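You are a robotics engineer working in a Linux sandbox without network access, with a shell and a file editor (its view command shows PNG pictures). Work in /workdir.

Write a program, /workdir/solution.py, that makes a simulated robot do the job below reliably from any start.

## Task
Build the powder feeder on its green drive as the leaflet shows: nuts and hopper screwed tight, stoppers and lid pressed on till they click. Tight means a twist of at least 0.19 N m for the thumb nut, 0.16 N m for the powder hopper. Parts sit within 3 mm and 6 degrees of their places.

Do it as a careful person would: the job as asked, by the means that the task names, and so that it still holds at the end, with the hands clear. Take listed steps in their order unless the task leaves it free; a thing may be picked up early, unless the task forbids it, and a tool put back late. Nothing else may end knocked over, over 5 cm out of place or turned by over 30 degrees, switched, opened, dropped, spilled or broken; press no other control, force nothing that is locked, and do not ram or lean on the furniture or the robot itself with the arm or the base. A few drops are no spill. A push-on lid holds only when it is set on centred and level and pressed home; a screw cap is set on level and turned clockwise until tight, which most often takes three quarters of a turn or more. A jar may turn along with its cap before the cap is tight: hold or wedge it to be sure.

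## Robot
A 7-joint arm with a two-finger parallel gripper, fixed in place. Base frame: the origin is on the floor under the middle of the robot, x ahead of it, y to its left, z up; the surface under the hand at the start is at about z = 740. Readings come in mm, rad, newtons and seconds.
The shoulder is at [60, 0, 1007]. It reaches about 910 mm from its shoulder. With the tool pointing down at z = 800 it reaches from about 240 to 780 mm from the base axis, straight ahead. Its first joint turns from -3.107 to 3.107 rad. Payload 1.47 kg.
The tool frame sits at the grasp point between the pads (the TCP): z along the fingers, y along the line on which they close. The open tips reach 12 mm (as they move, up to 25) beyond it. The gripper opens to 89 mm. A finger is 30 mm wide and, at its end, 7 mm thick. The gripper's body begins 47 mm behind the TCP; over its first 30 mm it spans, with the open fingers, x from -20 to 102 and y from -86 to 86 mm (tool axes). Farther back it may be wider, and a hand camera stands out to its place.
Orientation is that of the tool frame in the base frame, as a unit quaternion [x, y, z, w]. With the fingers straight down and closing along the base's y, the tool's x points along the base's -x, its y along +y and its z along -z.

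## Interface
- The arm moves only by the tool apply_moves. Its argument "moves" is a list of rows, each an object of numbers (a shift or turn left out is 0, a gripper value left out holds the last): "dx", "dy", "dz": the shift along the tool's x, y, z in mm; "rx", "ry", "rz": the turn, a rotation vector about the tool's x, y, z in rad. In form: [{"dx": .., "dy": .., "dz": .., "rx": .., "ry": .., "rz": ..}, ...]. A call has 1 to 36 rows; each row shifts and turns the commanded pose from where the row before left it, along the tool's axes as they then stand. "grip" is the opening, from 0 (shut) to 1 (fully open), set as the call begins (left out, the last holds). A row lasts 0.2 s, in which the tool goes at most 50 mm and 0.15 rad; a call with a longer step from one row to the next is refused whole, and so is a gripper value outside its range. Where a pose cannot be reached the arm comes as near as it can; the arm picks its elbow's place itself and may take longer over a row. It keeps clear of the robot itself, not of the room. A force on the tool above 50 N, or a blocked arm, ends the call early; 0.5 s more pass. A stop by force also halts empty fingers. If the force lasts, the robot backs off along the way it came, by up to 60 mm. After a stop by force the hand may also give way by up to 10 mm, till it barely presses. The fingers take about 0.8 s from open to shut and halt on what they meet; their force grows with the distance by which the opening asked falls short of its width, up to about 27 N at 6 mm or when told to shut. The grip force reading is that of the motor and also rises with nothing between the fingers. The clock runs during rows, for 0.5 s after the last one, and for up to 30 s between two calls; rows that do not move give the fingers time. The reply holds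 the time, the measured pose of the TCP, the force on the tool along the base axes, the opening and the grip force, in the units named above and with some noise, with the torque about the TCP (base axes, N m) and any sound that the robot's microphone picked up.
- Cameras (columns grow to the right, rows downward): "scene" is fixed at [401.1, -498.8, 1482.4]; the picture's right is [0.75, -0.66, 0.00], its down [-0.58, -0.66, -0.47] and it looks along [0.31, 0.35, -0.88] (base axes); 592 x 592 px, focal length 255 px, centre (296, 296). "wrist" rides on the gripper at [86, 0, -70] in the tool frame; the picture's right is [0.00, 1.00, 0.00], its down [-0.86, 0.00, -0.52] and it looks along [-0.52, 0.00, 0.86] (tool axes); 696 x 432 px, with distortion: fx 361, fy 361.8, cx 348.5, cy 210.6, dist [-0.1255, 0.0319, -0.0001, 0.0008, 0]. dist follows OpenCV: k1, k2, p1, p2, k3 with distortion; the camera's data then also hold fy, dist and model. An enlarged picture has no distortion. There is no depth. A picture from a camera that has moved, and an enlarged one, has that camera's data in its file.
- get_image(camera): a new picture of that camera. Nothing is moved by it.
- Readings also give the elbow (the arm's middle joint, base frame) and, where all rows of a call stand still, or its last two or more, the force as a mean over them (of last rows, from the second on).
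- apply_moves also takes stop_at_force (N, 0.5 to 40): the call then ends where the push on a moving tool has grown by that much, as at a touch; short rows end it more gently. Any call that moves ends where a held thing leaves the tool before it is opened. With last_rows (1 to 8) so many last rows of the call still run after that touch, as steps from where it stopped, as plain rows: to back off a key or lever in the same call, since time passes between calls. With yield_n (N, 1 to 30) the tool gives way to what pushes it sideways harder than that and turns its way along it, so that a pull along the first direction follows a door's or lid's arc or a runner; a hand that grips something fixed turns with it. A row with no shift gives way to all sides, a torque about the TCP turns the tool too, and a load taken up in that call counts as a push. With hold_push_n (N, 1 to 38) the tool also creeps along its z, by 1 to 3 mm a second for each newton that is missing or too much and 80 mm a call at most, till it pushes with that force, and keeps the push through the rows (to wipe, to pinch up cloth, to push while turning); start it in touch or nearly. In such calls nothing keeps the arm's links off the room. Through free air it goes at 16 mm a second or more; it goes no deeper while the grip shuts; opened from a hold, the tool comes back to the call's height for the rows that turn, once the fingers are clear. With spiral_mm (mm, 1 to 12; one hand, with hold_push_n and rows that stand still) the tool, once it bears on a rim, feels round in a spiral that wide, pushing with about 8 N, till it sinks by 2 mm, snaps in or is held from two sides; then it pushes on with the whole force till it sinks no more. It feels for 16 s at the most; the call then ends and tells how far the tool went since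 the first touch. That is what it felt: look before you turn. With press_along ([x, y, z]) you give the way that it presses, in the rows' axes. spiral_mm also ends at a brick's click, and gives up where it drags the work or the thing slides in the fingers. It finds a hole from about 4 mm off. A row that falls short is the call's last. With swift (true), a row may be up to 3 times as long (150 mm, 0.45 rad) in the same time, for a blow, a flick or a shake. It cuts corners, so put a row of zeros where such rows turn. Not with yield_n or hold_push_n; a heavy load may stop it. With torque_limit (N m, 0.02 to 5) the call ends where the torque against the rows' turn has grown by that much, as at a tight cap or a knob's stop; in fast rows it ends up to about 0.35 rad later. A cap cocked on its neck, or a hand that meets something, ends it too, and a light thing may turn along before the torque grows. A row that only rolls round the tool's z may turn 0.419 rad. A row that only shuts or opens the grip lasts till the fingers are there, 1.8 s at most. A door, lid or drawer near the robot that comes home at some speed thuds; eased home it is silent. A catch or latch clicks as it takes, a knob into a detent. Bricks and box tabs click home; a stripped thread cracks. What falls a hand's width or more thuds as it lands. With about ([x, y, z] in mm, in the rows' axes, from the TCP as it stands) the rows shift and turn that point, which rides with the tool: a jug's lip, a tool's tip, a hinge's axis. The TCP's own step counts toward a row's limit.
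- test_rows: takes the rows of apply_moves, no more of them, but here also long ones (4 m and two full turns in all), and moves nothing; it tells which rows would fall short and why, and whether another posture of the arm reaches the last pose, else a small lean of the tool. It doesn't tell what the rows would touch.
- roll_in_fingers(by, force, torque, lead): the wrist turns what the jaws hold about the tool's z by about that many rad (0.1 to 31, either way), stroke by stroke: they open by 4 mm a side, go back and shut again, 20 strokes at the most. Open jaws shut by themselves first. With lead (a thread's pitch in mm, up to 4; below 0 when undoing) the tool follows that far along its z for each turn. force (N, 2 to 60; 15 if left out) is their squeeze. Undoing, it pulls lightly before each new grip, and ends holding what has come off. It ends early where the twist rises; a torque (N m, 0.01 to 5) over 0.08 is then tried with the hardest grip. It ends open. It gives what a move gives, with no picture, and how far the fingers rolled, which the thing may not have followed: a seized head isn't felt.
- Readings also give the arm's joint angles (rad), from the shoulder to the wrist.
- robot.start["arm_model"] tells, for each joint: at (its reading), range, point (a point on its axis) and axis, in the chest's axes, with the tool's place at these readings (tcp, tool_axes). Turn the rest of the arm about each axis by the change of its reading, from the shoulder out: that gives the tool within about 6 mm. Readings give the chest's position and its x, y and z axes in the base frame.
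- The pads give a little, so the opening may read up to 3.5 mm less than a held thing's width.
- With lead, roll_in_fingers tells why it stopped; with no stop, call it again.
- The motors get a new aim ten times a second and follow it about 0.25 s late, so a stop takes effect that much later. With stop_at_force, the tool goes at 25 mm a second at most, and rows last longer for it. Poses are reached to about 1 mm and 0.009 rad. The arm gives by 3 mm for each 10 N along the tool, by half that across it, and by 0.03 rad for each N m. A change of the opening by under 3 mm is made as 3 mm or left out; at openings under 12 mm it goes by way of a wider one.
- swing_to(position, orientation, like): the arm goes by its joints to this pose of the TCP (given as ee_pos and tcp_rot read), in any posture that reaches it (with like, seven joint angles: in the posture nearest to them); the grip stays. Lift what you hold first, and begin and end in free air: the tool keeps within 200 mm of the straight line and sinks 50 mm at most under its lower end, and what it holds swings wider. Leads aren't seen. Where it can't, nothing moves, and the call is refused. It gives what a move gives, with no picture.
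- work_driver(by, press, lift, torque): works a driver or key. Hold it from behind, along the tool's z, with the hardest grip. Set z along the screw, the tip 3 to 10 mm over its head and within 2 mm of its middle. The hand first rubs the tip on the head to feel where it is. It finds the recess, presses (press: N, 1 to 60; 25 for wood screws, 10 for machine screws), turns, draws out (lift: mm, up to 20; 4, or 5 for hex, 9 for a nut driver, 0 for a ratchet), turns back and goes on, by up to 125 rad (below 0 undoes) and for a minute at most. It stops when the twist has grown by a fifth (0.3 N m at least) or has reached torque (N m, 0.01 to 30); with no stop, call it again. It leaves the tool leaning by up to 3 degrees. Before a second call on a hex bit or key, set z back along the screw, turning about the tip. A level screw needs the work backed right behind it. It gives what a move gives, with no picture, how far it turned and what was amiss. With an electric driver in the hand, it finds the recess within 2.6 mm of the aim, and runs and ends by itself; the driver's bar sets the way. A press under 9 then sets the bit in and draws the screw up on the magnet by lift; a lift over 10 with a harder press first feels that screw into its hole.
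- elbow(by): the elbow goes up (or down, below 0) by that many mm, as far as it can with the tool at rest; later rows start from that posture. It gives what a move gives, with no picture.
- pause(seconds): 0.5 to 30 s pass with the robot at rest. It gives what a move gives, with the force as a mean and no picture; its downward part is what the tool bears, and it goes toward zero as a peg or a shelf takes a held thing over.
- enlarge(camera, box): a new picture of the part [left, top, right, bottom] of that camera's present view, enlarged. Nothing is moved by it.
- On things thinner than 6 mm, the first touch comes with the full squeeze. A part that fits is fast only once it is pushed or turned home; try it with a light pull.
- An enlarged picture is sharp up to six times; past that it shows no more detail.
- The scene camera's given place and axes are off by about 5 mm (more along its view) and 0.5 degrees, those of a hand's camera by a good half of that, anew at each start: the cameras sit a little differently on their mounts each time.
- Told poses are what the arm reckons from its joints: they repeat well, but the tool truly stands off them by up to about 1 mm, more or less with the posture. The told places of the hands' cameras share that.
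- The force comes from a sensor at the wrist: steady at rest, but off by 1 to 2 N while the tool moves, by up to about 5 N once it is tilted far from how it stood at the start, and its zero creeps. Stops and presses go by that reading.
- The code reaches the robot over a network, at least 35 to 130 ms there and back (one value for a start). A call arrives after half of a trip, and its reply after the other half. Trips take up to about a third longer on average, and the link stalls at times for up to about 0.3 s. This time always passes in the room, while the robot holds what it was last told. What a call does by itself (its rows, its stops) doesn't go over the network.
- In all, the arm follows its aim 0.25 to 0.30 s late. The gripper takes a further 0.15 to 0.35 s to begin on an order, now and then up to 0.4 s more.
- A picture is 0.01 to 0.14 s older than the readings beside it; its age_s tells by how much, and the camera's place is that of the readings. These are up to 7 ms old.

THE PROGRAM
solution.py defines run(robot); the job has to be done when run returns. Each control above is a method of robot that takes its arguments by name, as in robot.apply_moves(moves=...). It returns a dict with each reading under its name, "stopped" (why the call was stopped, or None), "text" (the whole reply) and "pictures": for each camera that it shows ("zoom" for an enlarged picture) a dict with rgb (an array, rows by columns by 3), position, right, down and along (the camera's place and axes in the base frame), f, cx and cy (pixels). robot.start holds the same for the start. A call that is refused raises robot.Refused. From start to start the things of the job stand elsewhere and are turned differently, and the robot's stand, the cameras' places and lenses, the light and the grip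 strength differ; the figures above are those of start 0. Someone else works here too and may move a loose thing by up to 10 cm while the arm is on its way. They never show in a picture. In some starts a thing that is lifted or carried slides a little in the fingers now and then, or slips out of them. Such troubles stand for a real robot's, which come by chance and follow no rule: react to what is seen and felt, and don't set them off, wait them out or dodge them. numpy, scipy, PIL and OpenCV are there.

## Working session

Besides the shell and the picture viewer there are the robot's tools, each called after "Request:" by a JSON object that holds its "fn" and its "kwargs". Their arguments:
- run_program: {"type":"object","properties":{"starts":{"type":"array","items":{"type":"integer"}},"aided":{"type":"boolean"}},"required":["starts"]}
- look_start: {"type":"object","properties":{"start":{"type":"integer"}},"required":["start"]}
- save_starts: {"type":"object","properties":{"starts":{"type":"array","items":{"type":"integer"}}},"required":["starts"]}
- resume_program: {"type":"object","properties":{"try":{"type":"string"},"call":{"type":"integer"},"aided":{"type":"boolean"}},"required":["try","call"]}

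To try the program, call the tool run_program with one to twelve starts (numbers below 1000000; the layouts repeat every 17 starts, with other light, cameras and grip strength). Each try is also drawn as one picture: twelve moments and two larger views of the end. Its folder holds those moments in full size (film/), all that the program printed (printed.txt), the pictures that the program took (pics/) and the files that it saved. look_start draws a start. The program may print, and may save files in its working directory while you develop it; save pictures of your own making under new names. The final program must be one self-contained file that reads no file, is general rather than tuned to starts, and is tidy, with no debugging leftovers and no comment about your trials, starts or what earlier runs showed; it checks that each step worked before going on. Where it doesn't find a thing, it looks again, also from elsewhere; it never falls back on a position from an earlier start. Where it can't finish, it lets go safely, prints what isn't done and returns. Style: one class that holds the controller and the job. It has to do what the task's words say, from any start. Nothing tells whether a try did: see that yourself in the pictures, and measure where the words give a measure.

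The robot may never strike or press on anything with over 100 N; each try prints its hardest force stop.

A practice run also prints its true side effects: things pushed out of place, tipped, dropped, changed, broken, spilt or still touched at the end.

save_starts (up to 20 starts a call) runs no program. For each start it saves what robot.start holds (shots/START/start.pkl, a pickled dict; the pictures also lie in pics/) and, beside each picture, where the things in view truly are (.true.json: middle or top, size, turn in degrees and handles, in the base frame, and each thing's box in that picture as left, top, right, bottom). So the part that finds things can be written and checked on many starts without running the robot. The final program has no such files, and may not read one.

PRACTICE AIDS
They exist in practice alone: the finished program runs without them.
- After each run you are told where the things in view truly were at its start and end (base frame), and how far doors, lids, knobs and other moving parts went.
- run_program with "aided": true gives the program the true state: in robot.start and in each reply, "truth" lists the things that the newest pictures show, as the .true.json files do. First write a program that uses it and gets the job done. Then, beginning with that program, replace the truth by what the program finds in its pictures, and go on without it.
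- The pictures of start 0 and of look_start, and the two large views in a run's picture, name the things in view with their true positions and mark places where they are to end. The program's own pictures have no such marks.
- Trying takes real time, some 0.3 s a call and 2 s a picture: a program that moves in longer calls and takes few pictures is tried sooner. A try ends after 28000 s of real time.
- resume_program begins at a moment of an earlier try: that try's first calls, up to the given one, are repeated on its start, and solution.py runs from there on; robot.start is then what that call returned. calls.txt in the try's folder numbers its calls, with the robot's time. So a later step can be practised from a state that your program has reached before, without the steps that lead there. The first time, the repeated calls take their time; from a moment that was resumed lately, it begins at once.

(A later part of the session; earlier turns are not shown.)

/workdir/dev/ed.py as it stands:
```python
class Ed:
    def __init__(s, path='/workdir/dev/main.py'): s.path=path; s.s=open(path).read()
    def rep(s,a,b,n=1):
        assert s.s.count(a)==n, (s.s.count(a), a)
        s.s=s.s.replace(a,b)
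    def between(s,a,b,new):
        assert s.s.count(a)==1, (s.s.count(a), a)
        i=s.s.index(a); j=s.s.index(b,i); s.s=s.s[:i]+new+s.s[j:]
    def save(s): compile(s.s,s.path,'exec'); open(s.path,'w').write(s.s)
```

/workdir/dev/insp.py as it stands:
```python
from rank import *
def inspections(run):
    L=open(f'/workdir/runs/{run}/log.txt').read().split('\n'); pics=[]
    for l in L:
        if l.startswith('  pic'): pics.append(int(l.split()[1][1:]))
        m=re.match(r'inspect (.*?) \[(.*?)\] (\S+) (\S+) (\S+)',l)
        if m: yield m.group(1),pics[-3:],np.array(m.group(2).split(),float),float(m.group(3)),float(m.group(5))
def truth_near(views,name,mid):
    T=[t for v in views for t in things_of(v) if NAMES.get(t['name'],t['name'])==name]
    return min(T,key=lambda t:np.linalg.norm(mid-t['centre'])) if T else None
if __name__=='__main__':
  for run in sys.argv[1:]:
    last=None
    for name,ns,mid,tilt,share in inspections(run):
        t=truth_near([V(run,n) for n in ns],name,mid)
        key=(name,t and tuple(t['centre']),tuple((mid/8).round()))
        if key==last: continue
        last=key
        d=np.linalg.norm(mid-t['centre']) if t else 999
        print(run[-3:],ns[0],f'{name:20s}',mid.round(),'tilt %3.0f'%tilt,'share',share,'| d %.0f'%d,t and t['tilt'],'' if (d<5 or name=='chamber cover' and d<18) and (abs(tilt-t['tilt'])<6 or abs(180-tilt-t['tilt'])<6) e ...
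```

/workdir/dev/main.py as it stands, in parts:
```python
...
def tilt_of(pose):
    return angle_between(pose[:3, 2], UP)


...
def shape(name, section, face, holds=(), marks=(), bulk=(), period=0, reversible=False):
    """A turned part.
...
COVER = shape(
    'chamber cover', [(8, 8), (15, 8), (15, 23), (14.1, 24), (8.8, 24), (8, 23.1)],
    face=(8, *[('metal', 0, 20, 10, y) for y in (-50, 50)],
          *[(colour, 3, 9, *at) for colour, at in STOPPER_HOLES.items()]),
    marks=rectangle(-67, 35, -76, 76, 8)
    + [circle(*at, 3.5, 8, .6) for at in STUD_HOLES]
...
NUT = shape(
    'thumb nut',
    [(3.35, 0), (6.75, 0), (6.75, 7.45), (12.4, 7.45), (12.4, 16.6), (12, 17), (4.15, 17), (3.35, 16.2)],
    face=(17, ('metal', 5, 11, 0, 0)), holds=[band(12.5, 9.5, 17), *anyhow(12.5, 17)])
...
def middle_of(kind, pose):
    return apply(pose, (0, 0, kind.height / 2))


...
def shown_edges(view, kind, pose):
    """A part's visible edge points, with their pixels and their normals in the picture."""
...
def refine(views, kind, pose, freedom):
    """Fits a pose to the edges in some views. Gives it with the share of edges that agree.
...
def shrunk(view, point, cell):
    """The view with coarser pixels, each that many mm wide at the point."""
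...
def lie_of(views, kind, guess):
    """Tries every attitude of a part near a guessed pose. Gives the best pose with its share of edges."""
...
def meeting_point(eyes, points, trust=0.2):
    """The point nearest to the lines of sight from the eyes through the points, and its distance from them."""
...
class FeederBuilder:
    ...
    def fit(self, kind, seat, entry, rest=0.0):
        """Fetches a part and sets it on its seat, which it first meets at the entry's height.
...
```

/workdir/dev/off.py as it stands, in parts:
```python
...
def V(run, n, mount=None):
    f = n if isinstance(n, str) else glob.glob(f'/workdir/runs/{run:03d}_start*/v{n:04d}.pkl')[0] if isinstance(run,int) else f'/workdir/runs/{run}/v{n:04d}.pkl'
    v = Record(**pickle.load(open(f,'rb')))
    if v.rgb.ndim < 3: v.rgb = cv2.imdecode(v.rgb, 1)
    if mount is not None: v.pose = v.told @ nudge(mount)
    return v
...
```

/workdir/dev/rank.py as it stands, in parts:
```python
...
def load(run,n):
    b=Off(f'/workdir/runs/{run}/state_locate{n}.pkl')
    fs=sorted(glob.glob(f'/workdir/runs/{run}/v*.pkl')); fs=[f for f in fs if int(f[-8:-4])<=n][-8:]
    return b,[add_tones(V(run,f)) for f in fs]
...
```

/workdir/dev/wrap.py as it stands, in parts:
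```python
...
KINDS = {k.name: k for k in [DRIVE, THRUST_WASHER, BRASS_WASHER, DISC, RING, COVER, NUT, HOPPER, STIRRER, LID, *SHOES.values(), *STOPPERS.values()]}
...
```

View /workdir/pics/a.png

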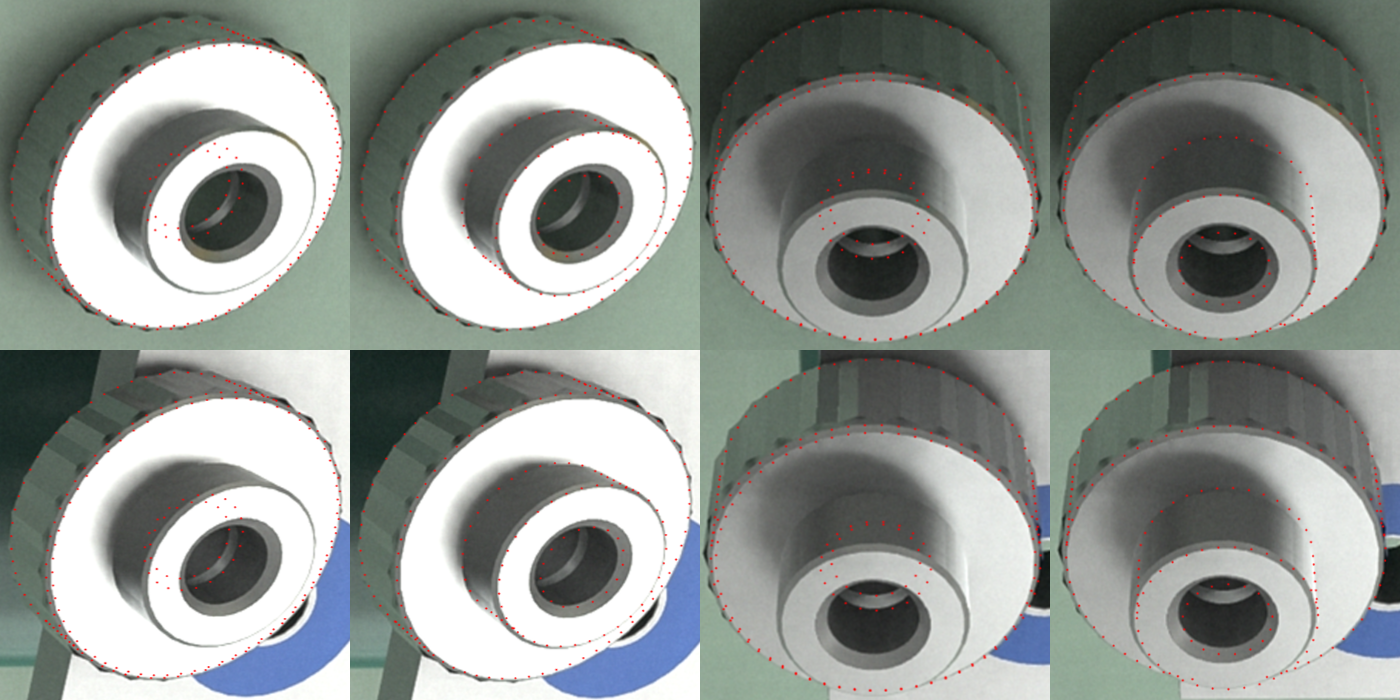

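```bash
cd /workdir && cat > /tmp/t8.py <<'E'
from insp import *
D=pickle.load(open('/tmp/i1.pkl','rb'))+pickle.load(open('/tmp/i2.pkl','rb'))
cases=[]
for run,ns,name,t,guess,rows in D:
    if name=='thumb nut' and run[:3]!='027':
        last=sorted(rows[-7:],key=lambda r:-r[1]); allr=sorted(rows[-20:],key=lambda r:-r[1])
        views=[V(run,n) for n in ns]; mid=middle_of(NUT,last[0][0]); lv=[shrunk(v,mid,max(NUT.size/50,.5)/4) for v in views]
        if t['tilt']>170 or t['tilt']<5:
            up=[r for r in last+allr if tilt_of(r[0])<10]; dn=[r for r in last+allr if tilt_of(r[0])>170]
            cases.append((t['tilt'],lv,up[0][0] if up else None,dn[0][0] if dn else None))
def mk(a=4.15,b=6.35,c=6.75,h=.4,low=7.45,hc=0,z0=0):
    sec=[(3.35,z0+.8),(a,z0),(b,z0),(c,z0+h),(c,low)]+([(12.4-hc,low),(12.4,low+hc)] if hc else [(12.4,low)])+[(12.4,16.6),(12,17),(4.15,17),(3.35,16.2)]
    return shape('n',sec,face=(17,))
def ev(k):
    return [(tl,*[round(float(refine(lv,k,p,(10,10,10,10,10,0))[1]),2) if p is not None else None for p in (up,dn)]) for tl,lv,up,dn in cases]
print('old',ev(NUT))
for kw in ({},dict(c=6.9,b=6.5),dict(hc=.4,low=7.05),dict(hc=.4,low=7.05,c=6.9,b=6.5),dict(hc=.4,low=7.05,c=7,b=6.5,h=.5),dict(hc=.4,low=7.3,c=6.9,b=6.5)):
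    print(kw,ev(mk(**kw)),flush=True)
E
dev/py /tmp/t8.py
```

```text
old [(180, 0.42, 0.46), (180, 0.47, 0.5), (180, 0.57, 0.52), (180, 0.53, 0.51), (180, 0.07, 0.53), (0, 0.6, None), (0, 0.58, None), (0, 0.57, None), (180, 0.5, 0.5), (178, 0.59, 0.59), (0, 0.57, None), (0, 0.48, None)]
{} [(180, 0.4, 0.45), (180, 0.47, 0.47), (180, 0.57, 0.53), (180, 0.53, 0.5), (180, 0.07, 0.5), (0, 0.6, None), (0, 0.58, None), (0, 0.57, None), (180, 0.5, 0.55), (178, 0.6, 0.6), (0, 0.57, None), (0, 0.48, None)]
{'c': 6.9, 'b': 6.5} [(180, 0.41, 0.5), (180, 0.47, 0.53), (180, 0.57, 0.65), (180, 0.53, 0.64), (180, 0.07, 0.49), (0, 0.6, None), (0, 0.58, None), (0, 0.57, None), (180, 0.5, 0.61), (178, 0.6, 0.68), (0, 0.57, None), (0, 0.48, None)]
{'hc': 0.4, 'low': 7.05} [(180, 0.42, 0.47), (180, 0.47, 0.53), (180, 0.57, 0.57), (180, 0.53, 0.55), (180, 0.07, 0.5), (0, 0.6, None), (0, 0.58, None), (0, 0.57, None), (180, 0.5, 0.56), (178, 0.6, 0.6), (0, 0.57, None), (0, 0.48, None)]
{'hc': 0.4, 'low': 7.05, 'c': 6.9, 'b': 6.5} [(180, 0.41, 0.5), (180, 0.47, 0.58), (180, 0.57, 0.67), (180, 0.53, 0.65), (180, 0.07, 0.53), (0, 0.6, None), (0, 0.58, None), (0, 0.57, None), (180, 0.5, 0.63), (178, 0.6, 0.7), (0, 0.57, None), (0, 0.48, None)]
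{'hc': 0.4, 'low': 7.05, 'c': 7, 'b': 6.5, 'h': 0.5} [(180, 0.42, 0.5), (180, 0.47, 0.58), (180, 0.57, 0.66), (180, 0.53, 0.66), (180, 0.07, 0.53), (0, 0.6, None), (0, 0.58, None), (0, 0.57, None), (180, 0.5, 0.67), (178, 0.6, 0.69), (0, 0.57, None), (0, 0.48, None)]
{'hc': 0.4, 'low': 7.3, 'c': 6.9, 'b': 6.5} [(180, 0.37, 0.49), (180, 0.47, 0.57), (180, 0.51, 0.62), (180, 0.49, 0.62), (180, 0.07, 0.55), (0, 0.57, None), (0, 0.54, None), (0, 0.56, None), (180, 0.47, 0.6), (178, 0.56, 0.66), (0, 0.56, None), (0, 0.44, None)]
```

```bash
cd /workdir && cat > /tmp/t9.py <<'E'
from insp import *
D=pickle.load(open('/tmp/i1.pkl','rb'))+pickle.load(open('/tmp/i2.pkl','rb'))
for run,ns,name,t,guess,rows in D:
    if name=='thumb nut': continue
    k=KINDS[name]
    def ok(p): 
        tl=tilt_of(p); return np.linalg.norm(middle_of(k,p)-t['centre'])<(18 if k is COVER else 5) and (abs(tl-t['tilt'])<8 or k.reversible and abs(180-tl-t['tilt'])<8)
    last=rows[-7:]; good=[r for r in last if ok(r[0])]; bad=[r for r in last if not ok(r[0])]
    if not good: print(run[-3:],ns[0],name,'no good',round(max(r[1] for r in last),2)); continue
    if not bad: continue
    m=[max(s*n**p for _,s,n in good)/max(s*n**p for _,s,n in bad) for p in (0,.2,.3,.4)]
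    if min(m)<1.35: print(run[-3:],ns[0],name,t['tilt'],np.round(m,2))
E
dev/py /tmp/t9.py
```

```text
171 393 hopper lid 0 [0.89 1.08 1.18 1.3 ]
171 500 hopper lid no good 0.32
173 168 stirrer no good 0.28
173 235 hopper lid 0 [0.93 1.12 1.23 1.35]
173 265 hopper lid no good 0.32
162 489 red stopper 180 [1.11 1.17 1.19 1.22]
142 156 metering disc 0 [1.34 1.58 1.71 1.86]
142 845 black shoe no good 0.46
142 1070 white shoe no good 0.31
142 1458 powder hopper no good 0.44
142 1486 powder hopper no good 0.3
172 443 hopper lid 0 [1.02 1.23 1.36 1.49]
175 145 white shoe 180 [0.59 0.59 0.59 0.59]
175 507 hopper lid 0 [0.93 1.12 1.23 1.35]
175 537 hopper lid no good 0.31
143 122 metering disc 0 [1.21 1.42 1.54 1.67]
```

```bash
cd /workdir && cat > /tmp/e5.py <<'E'
from ed import Ed
e=Ed()
e.rep("""    [(3.35, 0), (6.75, 0), (6.75, 7.45), (12.4, 7.45), (12.4, 16.6), (12, 17), (4.15, 17), (3.35, 16.2)],
""","""    [(3.35, .8), (4.15, 0), (6.5, 0), (7, .5), (7, 7.05), (12, 7.05), (12.4, 7.45),
     (12.4, 16.6), (12, 17), (4.15, 17), (3.35, 16.2)],
""")
e.between("    for count, level in zip((24, 12, 6), levels):","def meeting_point(",'''    poses = [pose for pose, _ in sorted(found, key=lambda fit: -fit[1])]
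    for count, level in zip((24, 12, 6), levels):
        fits = [refine(level, kind, pose, (10, 10, 10, 10, 10, 10 if kind.period else 0))
                for pose in poses[:count] + [guess]]
        # A plain underside fits easily, so an attitude that explains more edges counts for more.
        fits.sort(key=lambda fit: -fit[1] * len(shown_edges(level[0], kind, fit[0])[0]) ** 0.3)
        poses = [pose for pose, _ in fits]
    return fits[0]


''')
e.save()
E
dev/py /tmp/e5.py; cat > /tmp/t10.py <<'E'
from insp import *
D=pickle.load(open(sys.argv[1],'rb'))
for run,ns,name,t,guess,rows in D:
    if name in ('thumb nut','hopper lid','red stopper','metering disc') and run[:3]!='027' and max(r[1] for r in rows[-7:])>.4:
        p,s=lie_of([V(run,n) for n in ns],KINDS[name],guess)
        print(run[-3:],ns[0],name,t['tilt'],round(tilt_of(p)),round(float(s),2),round(np.linalg.norm(middle_of(KINDS[name],p)-t['centre']),1),flush=True)
E
(dev/py /tmp/t10.py /tmp/i1.pkl > /tmp/r1.txt 2>&1 & dev/py /tmp/t10.py /tmp/i2.pkl > /tmp/r2.txt 2>&1; wait; cat /tmp/r1.txt /tmp/r2.txt)
```

```text
171 393 hopper lid 0 0 0.73 1.0
173 235 hopper lid 0 0 0.82 0.5
161 260 thumb nut 180 179 0.5 2.0
161 282 thumb nut 180 180 0.59 0.6
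161 302 thumb nut 90 90 0.46 1.3
161 456 red stopper 0 0 0.64 1.5
162 168 thumb nut 180 180 0.67 1.0
162 235 thumb nut 180 180 0.67 1.1
162 262 thumb nut 180 180 0.62 1.3
162 289 thumb nut 90 90 0.55 0.8
162 329 thumb nut 0 0 0.6 0.9
162 489 red stopper 180 180 0.63 0.6
150 75 metering disc 0 0 0.74 1.5
172 443 hopper lid 0 0 0.87 0.8
175 507 hopper lid 0 0 0.79 1.2
164 93 thumb nut 0 0 0.58 1.9
164 256 thumb nut 0 1 0.61 1.2
164 488 red stopper 90 91 0.62 1.7
165 98 thumb nut 180 180 0.67 0.8
165 119 thumb nut 178 180 0.7 0.9
165 140 thumb nut 54 53 0.54 0.9
165 196 thumb nut 0 1 0.59 1.1
165 349 red stopper 90 91 0.57 0.5
157 104 metering disc 0 0 0.69 1.4
157 237 thumb nut 0 2 0.5 0.9
157 281 thumb nut 52 51 0.57 0.6
```

```bash
cd /workdir && (dev/py dev/plan.py 030_start171 030_start173 029_start161 028_start150 > /tmp/r1.txt 2>&1 & dev/py dev/plan.py 030_start172 030_start175 028_start157 029_start164 > /tmp/r2.txt 2>&1; wait; cat /tmp/r1.txt /tmp/r2.txt | grep -E "^0|NONE|Error|metering|chamber|hopper|stirrer" | cut -c1-170)
```

```text
030_start171 1713 1813 13 29 5485
metering dis c42 [ 791. -356.  775.] h-26 l30 | view [ 747. -334.  846.] h-26 l20 hc23 | to [646. -81. 823.] h34 l30 | z 846>846>802 807>891>853 0.2 0.0 0.2s
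chamber ring c20 [ 732. -232.  780.] h60 l0 | view [ 721. -235.  869.] h-20 l20 hc25 | to [627. -41. 820.] h31 l0 | z 869>869>808 812>896>848 0.4 0.0 0.2s
chamber cove c17 [ 658. -268.  774.] h-84 l0 | view [ 611. -246.  894.] h-24 l20 hc25 | to [665. -79. 841.] h268 l0 | z 894>894>806 806>890>883 0.1 0.0 0.1s
stirrer      c24 [783. 120. 857.] h9 l12 | view [731. 112. 922.] h9 l20 hc25 | to [664. -79. 943.] h-0 l12 | z 922>922>891 912>1044>1041 0.1 0.0 0.2s
hopper lid   c48 [881. 183. 787.] h13 l36 | view [834. 173. 858.] h13 l20 hc25 | to [661. -81. 953.] h23 l36 | z 858>858>821 819>999>996 0.1 0.0 0.4s
030_start173 1713 1862 18 29 5544
metering dis c30 [ 742. -381.  778.] h-29 l18 | view [ 698. -356.  851.] h-29 l20 hc25 | to [648. -80. 822.] h1 l18 | z 851>851>805 810>882>852 0.1 0.0 0.2s
chamber ring c16 [ 743. -188.  780.] h1 l0 | view [ 694. -215.  870.] h-19 l20 hc25 | to [627. -42. 820.] h31 l0 | z 870>870>808 812>896>848 0.4 0.0 0.2s
chamber cove c16 [ 580. -246.  774.] h-65 l0 | view [ 533. -223.  895.] h-25 l20 hc25 | to [666. -80. 841.] h267 l0 | z 895>895>806 806>890>883 0.1 0.0 0.1s
stirrer      c24 [783. 122. 857.] h10 l12 | view [732. 113. 923.] h10 l20 hc25 | to [665. -80. 943.] h-0 l12 | z 923>923>891 912>1044>1041 0.1 0.0 0.2s
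hopper lid   c36 [831. 229. 787.] h17 l24 | view [783. 215. 859.] h17 l20 hc25 | to [663. -80. 952.] h-3 l24 | z 859>859>821 819>999>995 0.1 0.0 0.4s
029_start161 1211 1814 26 29 5449
metering dis c42 [ 771. -402.  775.] h-30 l30 | view [ 728. -378.  847.] h-30 l20 hc25 | to [647. -81. 824.] h30 l30 | z 847>847>802 807>891>854 0.2 0.0 0.2s
chamber ring c18 [ 731. -234.  780.] h-77 l0 | view [ 724. -208.  869.] h-17 l20 hc25 | to [ 673. -116.  821.] h33 l0 | z 869>869>808 812>896>849 0.3 0.0 0.2s
chamber cove c18 [ 638. -290.  774.] h63 l0 | view [ 592. -266.  894.] h-27 l20 hc25 | to [666. -79. 841.] h91 l0 | z 894>894>806 806>890>883 0.1 0.0 0.1s
stirrer      c24 [783. 122. 857.] h10 l12 | view [732. 113. 922.] h10 l20 hc25 | to [665. -79. 944.] h-0 l12 | z 922>922>891 912>1044>1042 0.1 0.0 0.2s
hopper lid   c36 [827. 247. 787.] h18 l24 | view [780. 232. 858.] h18 l20 hc25 | to [663. -79. 953.] h-2 l24 | z 858>858>821 819>999>996 0.1 0.0 0.4s
028_start150 993 1814 18 29 5365
metering dis c55 [ 822. -372.  779.] h-16 l42 | view [ 775. -348.  847.] h-26 l24 hc25 | to [645. -84. 824.] h44 l42 | z 847>847>805 811>883>854 0.2 0.0 0.2s
chamber ring c15 [ 753. -156.  780.] h-6 l0 | view [ 697. -185.  870.] h-16 l20 hc25 | to [626. -43. 821.] h34 l0 | z 870>870>808 812>896>849 0.4 0.0 0.2s
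chamber cove c13 [ 510. -258.  774.] h-50 l0 | view [ 465. -232.  895.] h-30 l20 hc25 | to [666. -80. 841.] h-90 l0 | z 895>895>806 806>890>883 0.1 0.0 0.1s
stirrer      c24 [783. 120. 857.] h9 l12 | view [731. 112. 923.] h9 l20 hc25 | to [665. -80. 944.] h-1 l12 | z 923>923>891 912>1044>1042 0.1 0.0 0.3s
hopper lid   c42 [848. 217. 787.] h15 l30 | view [801. 204. 858.] h15 l20 hc25 | to [662. -79. 953.] h-5 l30 | z 858>858>821 819>999>996 0.1 0.0 0.4s
030_start172 1726 1862 27 29 5396
metering dis c48 [ 798. -394.  775.] h-28 l36 | view [ 755. -370.  847.] h-28 l20 hc25 | to [647. -83. 823.] h42 l36 | z 847>847>802 807>891>853 0.1 0.0 0.2s
chamber ring c18 [ 752. -169.  780.] h13 l0 | view [ 711. -196.  870.] h-17 l20 hc24 | to [626. -43. 820.] h33 l0 | z 870>870>808 812>896>848 0.3 0.0 0.2s
chamber cove c17 [ 614. -288.  774.] h253 l0 | view [ 568. -263.  894.] h-27 l20 hc25 | to [666. -80. 840.] h269 l0 | z 894>894>806 806>890>882 0.1 0.0 0.1s
stirrer      c24 [783. 120. 857.] h9 l12 | view [731. 112. 923.] h9 l20 hc25 | to [665. -80. 943.] h-1 l12 | z 923>923>891 912>1044>1041 0.1 0.0 0.2s
hopper lid   c24 [765. 244. 785.] h19 l12 | view [715. 227. 858.] h19 l20 hc25 | to [665. -80. 950.] h-1 l12 | z 858>858>819 817>997>993 0.2 0.0 0.4s
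030_start175 1689 1862 14 29 5452
metering dis c30 [ 748. -377.  778.] h-29 l18 | view [ 709. -355.  854.] h-29 l16 hc25 | to [648. -80. 821.] h1 l18 | z 854>854>805 810>882>851 0.2 0.0 0.2s
chamber ring c14 [ 690. -260.  780.] h-19 l0 | view [ 654. -201.  870.] h-19 l20 hc25 | to [ 672. -118.  819.] h31 l0 | z 870>870>808 812>896>847 0.5 0.0 0.1s
chamber cove c19 [ 544. -232.  774.] h54 l0 | view [ 497. -209.  895.] h-26 l20 hc25 | to [665. -80. 840.] h86 l0 | z 895>895>806 806>890>882 0.1 0.0 0.1s
stirrer      c24 [783. 120. 857.] h9 l12 | view [731. 112. 923.] h9 l20 hc25 | to [664. -80. 943.] h-1 l12 | z 923>923>891 912>1044>1041 0.1 0.0 0.2s
hopper lid   c24 [763. 248. 785.] h19 l12 | view [714. 231. 859.] h19 l20 hc25 | to [664. -80. 950.] h-1 l12 | z 859>859>819 817>997>993 0.2 0.0 0.4s
028_start157 1082 1814 13 29 5340
metering dis c121 [ 787. -406.  785.] h-49 l36 | view [ 743. -383.  850.] h-29 l20 hc14 | to [646. -82. 829.] h31 l36 | z 850>850>806 817>901>859 0.3 0.0 0.2s
chamber ring c17 [ 715. -254.  780.] h-69 l0 | view [ 705. -220.  869.] h-19 l20 hc25 | to [ 673. -117.  820.] h31 l0 | z 869>869>808 812>896>848 0.4 0.0 0.2s
chamber cove c14 [ 560. -244.  774.] h-56 l0 | view [ 512. -220.  894.] h-26 l20 hc25 | to [666. -80. 841.] h-88 l0 | z 894>894>806 806>890>883 0.1 0.0 0.1s
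stirrer      c24 [783. 120. 857.] h9 l12 | view [730. 111. 922.] h9 l20 hc25 | to [665. -80. 943.] h-1 l12 | z 922>922>891 912>1044>1041 0.1 0.0 0.2s
hopper lid   c30 [800. 229. 786.] h17 l18 | view [750. 214. 858.] h17 l20 hc25 | to [664. -80. 952.] h-3 l18 | z 858>858>820 818>998>995 0.1 0.0 0.4s
029_start164 1104 1814 16 29 5228
metering disc NONE [ 834. -380.  744.]
chamber ring c14 [ 715. -229.  780.] h-23 l0 | view [ 649. -250.  870.] h-23 l20 hc25 | to [629. -41. 820.] h27 l0 | z 870>870>808 812>896>848 0.3 0.0 0.2s
chamber cove c17 [ 530. -224.  774.] h265 l0 | view [ 483. -202.  895.] h-25 l20 hc25 | to [665. -81. 840.] h268 l0 | z 895>895>806 806>890>882 0.1 0.0 0.2s
stirrer      c24 [783. 118. 857.] h9 l12 | view [732. 109. 923.] h9 l20 hc25 | to [664. -81. 943.] h-1 l12 | z 923>923>891 912>1044>1041 0.1 0.0 0.3s
hopper lid   c24 [773. 218. 785.] h17 l12 | view [723. 202. 858.] h17 l20 hc25 | to [664. -81. 950.] h-3 l12 | z 858>858>819 817>997>993 0.2 0.0 0.4s
```

```bash
cd /workdir; ls; ls dev; cat dev/mk.sh; cat dev/exp.py; cat dev/wrap.py; wc -l dev/main.py
```

```text
dev
pics
runs
shots
solution.py
start0
base.py
cal0.npy
chain.py
det.py
ed.py
exp.py
exp_drop.py
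hand2.py
inhand.py
insp.py
kin.py
last.py
lg
main.py
main_v1.py
main_v2.py
main_v3.py
main_v4.py
mk.sh
off.py
plan.py
py
rank.py
raw
sum
tune.py
vis.py
wrap.py
#!/bin/bash
cd /workdir; cat dev/main.py dev/wrap.py ${1:-dev/exp.py} > solution.py; python3 -m py_compile solution.py && rm -rf __pycache__
def run(robot):
    b = Dev(Spy(robot))
    try: b.run()
    except Exception:
        import traceback; log(traceback.format_exc()); print(traceback.format_exc()[-600:])
    b.robot.get_image(camera='scene'); b.wide_view()


# ======================= development hooks =======================
import pickle, os, sys, time
np.set_printoptions(precision=2, suppress=True, linewidth=200)
def log(*a):
    with open('log.txt', 'a') as f: print(*[round(float(x), 2) if isinstance(x, (float, np.floating)) else (np.array(x) if isinstance(x, list) and x and isinstance(x[0], float) else x) for x in a], file=f)
KINDS = {k.name: k for k in [DRIVE, THRUST_WASHER, BRASS_WASHER, DISC, RING, COVER, NUT, HOPPER, STIRRER, LID, *SHOES.values(), *STOPPERS.values()]}
class Spy:
    def __init__(s, robot):
        s.r = robot; s.start = robot.start; s.Refused = robot.Refused; s.n = 0; s.truth = robot.start.get('truth')
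    def __getattr__(s, name):
        def call(**kw):
            s.n += 1
            t0 = time.time(); r = getattr(s.r, name)(**kw)
            if time.time() - t0 > 8: log('  (real s', time.time() - t0, ')')
            if r.get('truth'): s.truth = r['truth']
            if name == 'roll_in_fingers' and 'fingers rolled' not in r: log('KEYS', list(r)); r['fingers rolled'] = float(r['text'].split('fingers rolled:')[1].split()[0])
            if 'ee_pos' in r:
                extra = [l for l in r['text'].split('\n') if l.split(':')[0] not in ('time','ee_pos','tcp_rot','wrist_force','moment','finger_gap','finger_force','joint angles','elbow','chest position','chest axes') and not l.startswith('joints allow')]
                extra = ' | '.join(extra).replace("the force on the tool changed by as much as was asked; the commanded pose now lies on the row's line, as far along as the tool got", 'TOUCH')
                args = {k: (len(v) if k == 'moves' else np.round(v, 2).tolist()) for k, v in kw.items()}
                log(f'  #{s.n}', name if name != 'apply_moves' else '', args, 't', r['time'], r['ee_pos'], 'F', r['wrist_force'], 'Mz', r['moment'][2], 'gap', r['finger_gap'], 'q3/7', r['joint angles'][2], r['joint angles'][6], extra)
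            return r
        return call
class Dev(FeederBuilder):
    def note(self, *w):
        log(*w)
        if w[0] == 'STAGE': self.save(w[1].split()[0].strip(','))
        if w[0] == 'MISHAP': self.save(f'mishap{self.robot.n}')
        if w[0] in ('in hand', 'height', 'second', 'inspect') and self.robot.truth:
            T = self.robot.truth; T = T['things'] if isinstance(T, dict) else T
            for t in T:
                if NAMES.get(t['name'], t['name']) == w[1]:
                    log('     true', t['centre'], t['foot_top_z'], 'tilt', t['tilt'], 'yaw', t['yaw'], *(['in tool', apply(inverse(self.tool()), t['centre'])] if self.held else []))
    drops = {}; dropping = None
    def examine(self, thing, goal):
        self.save(f'pick{self.robot.n}'); log('PICK', thing.kind.name); return super().examine(thing, goal)
    def pick(self, thing, goals):
        self.save(f'plan{self.robot.n}'); return super().pick(thing, goals)
    def timed(name):
        def f(self, *a, **k):
            t0 = time.process_time(); r = getattr(FeederBuilder, name)(self, *a, **k)
            if time.process_time() - t0 > 6: log('  (cpu', name, time.process_time() - t0, ')')
            return r
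        return f
    best_grasp = timed('best_grasp'); plan_move = timed('plan_move'); route = timed('route'); viewpoint = timed('viewpoint'); likeliest = timed('likeliest')
    def locate(self, views):
        log('LOCATE', self.lastview, 'upset', [t.kind.name for t in self.things if t.upset and not t.fitted])
        self.save(f'locate{self.robot.n}'); return super().locate(views)
    def put(self, goal):
        name = self.held.kind.name
        if self.drops.get(name):
            self.dropping = self.drops[name].pop(0)
        return super().put(goal)
    def follow(self, poses, **k):
        if self.dropping is None: return super().follow(poses, **k)
        share, self.dropping = self.dropping, None
        cut = max(1, min(int(share * len(poses)), len(poses) - 1)); thing = self.held
        k['rest'] = 0; super().follow(poses[:cut], **k)
        self.held = None; log('FORCED DROP', thing.kind.name, share, self.tool()[:3, 3])
        super().follow(poses[cut:cut + 2], step=25, grip=min((self.gap() + 14) / FULL_GAP, 1), rest=2)
        super().follow([shift(z=40) @ self.goal], rest=5); super().follow([], grip=0.0, rest=4); self.goal = shift(z=-40) @ self.goal
        thing.pose, thing.upset = self.goal @ self.grip, True
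        truths(self, thing.kind.name.split()[-1]) if self.robot.truth else None
        raise LookupError(f'the {thing.kind.name} slipped out of the fingers')
    def keep(self, v):
        self.lastview = f'v{self.robot.n:04d}'
        d = dict(vars(v)); d['slopes'] = {}; d['rgb'] = cv2.imencode('.png', v.rgb)[1]
        d['held'] = self.held and self.held.kind.name; d['grip'] = getattr(self, 'grip', None); d['truth'] = self.robot.truth
        d['things'] = [(t.kind.name, t.pose) for t in self.things]; d['hint'] = getattr(self, 'hint', None)
        pickle.dump(d, open(self.lastview + '.pkl', 'wb')); log('  pic', self.lastview)
        return v
    def view_part(self, kind, pose, margin):
        self.hint = (kind.name, pose); v = super().view_part(kind, pose, margin); self.hint = None
        return v
    def close_view(self, *a, **k): return self.keep(super().close_view(*a, **k))
    def wide_view(self): return self.keep(super().wide_view())
    def save(self, tag):
        d = {k: v for k, v in vars(self).items() if k not in ('robot', 'state')}
        kinds = [t.kind for t in self.things]
        for t in self.things: t.kind = t.kind.name
        pickle.dump((d, self.robot.n), open(f'state_{tag}.pkl', 'wb'))
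        for t, k in zip(self.things, kinds): t.kind = k
        log(f'STATE {tag} after call {self.robot.n}')
    def load(self, path, robot):
        d, n = pickle.load(open(path, 'rb'))
        vars(self).update(d); self.robot = robot; robot.n = n
        for t in self.things: t.kind = KINDS[t.kind]
        self.state = robot.start if 'ee_pos' in robot.start else robot.pause(seconds=0.5)
def resumed(path, robot):
    b = Dev.__new__(Dev); b.load(path, Spy(robot)); return b
NAMES = {'spreader shoe': 'white shoe', 'suction shoe': 'black shoe', 'gas stopper': 'blue stopper', 'outlet stopper': 'red stopper'}
def get(b, k, i=0): return [t for t in b.things if t.kind is k][i]

def truths(b, *names):
    b.wide_view(); T = b.robot.truth; T = T['things'] if isinstance(T, dict) else T
    for t in T or ():
        if any(n in t['name'] for n in names): log('TRUE', t['name'], t['centre'], 'tilt', t['tilt'], 'yaw', t['yaw'])
1736 dev/main.py
```

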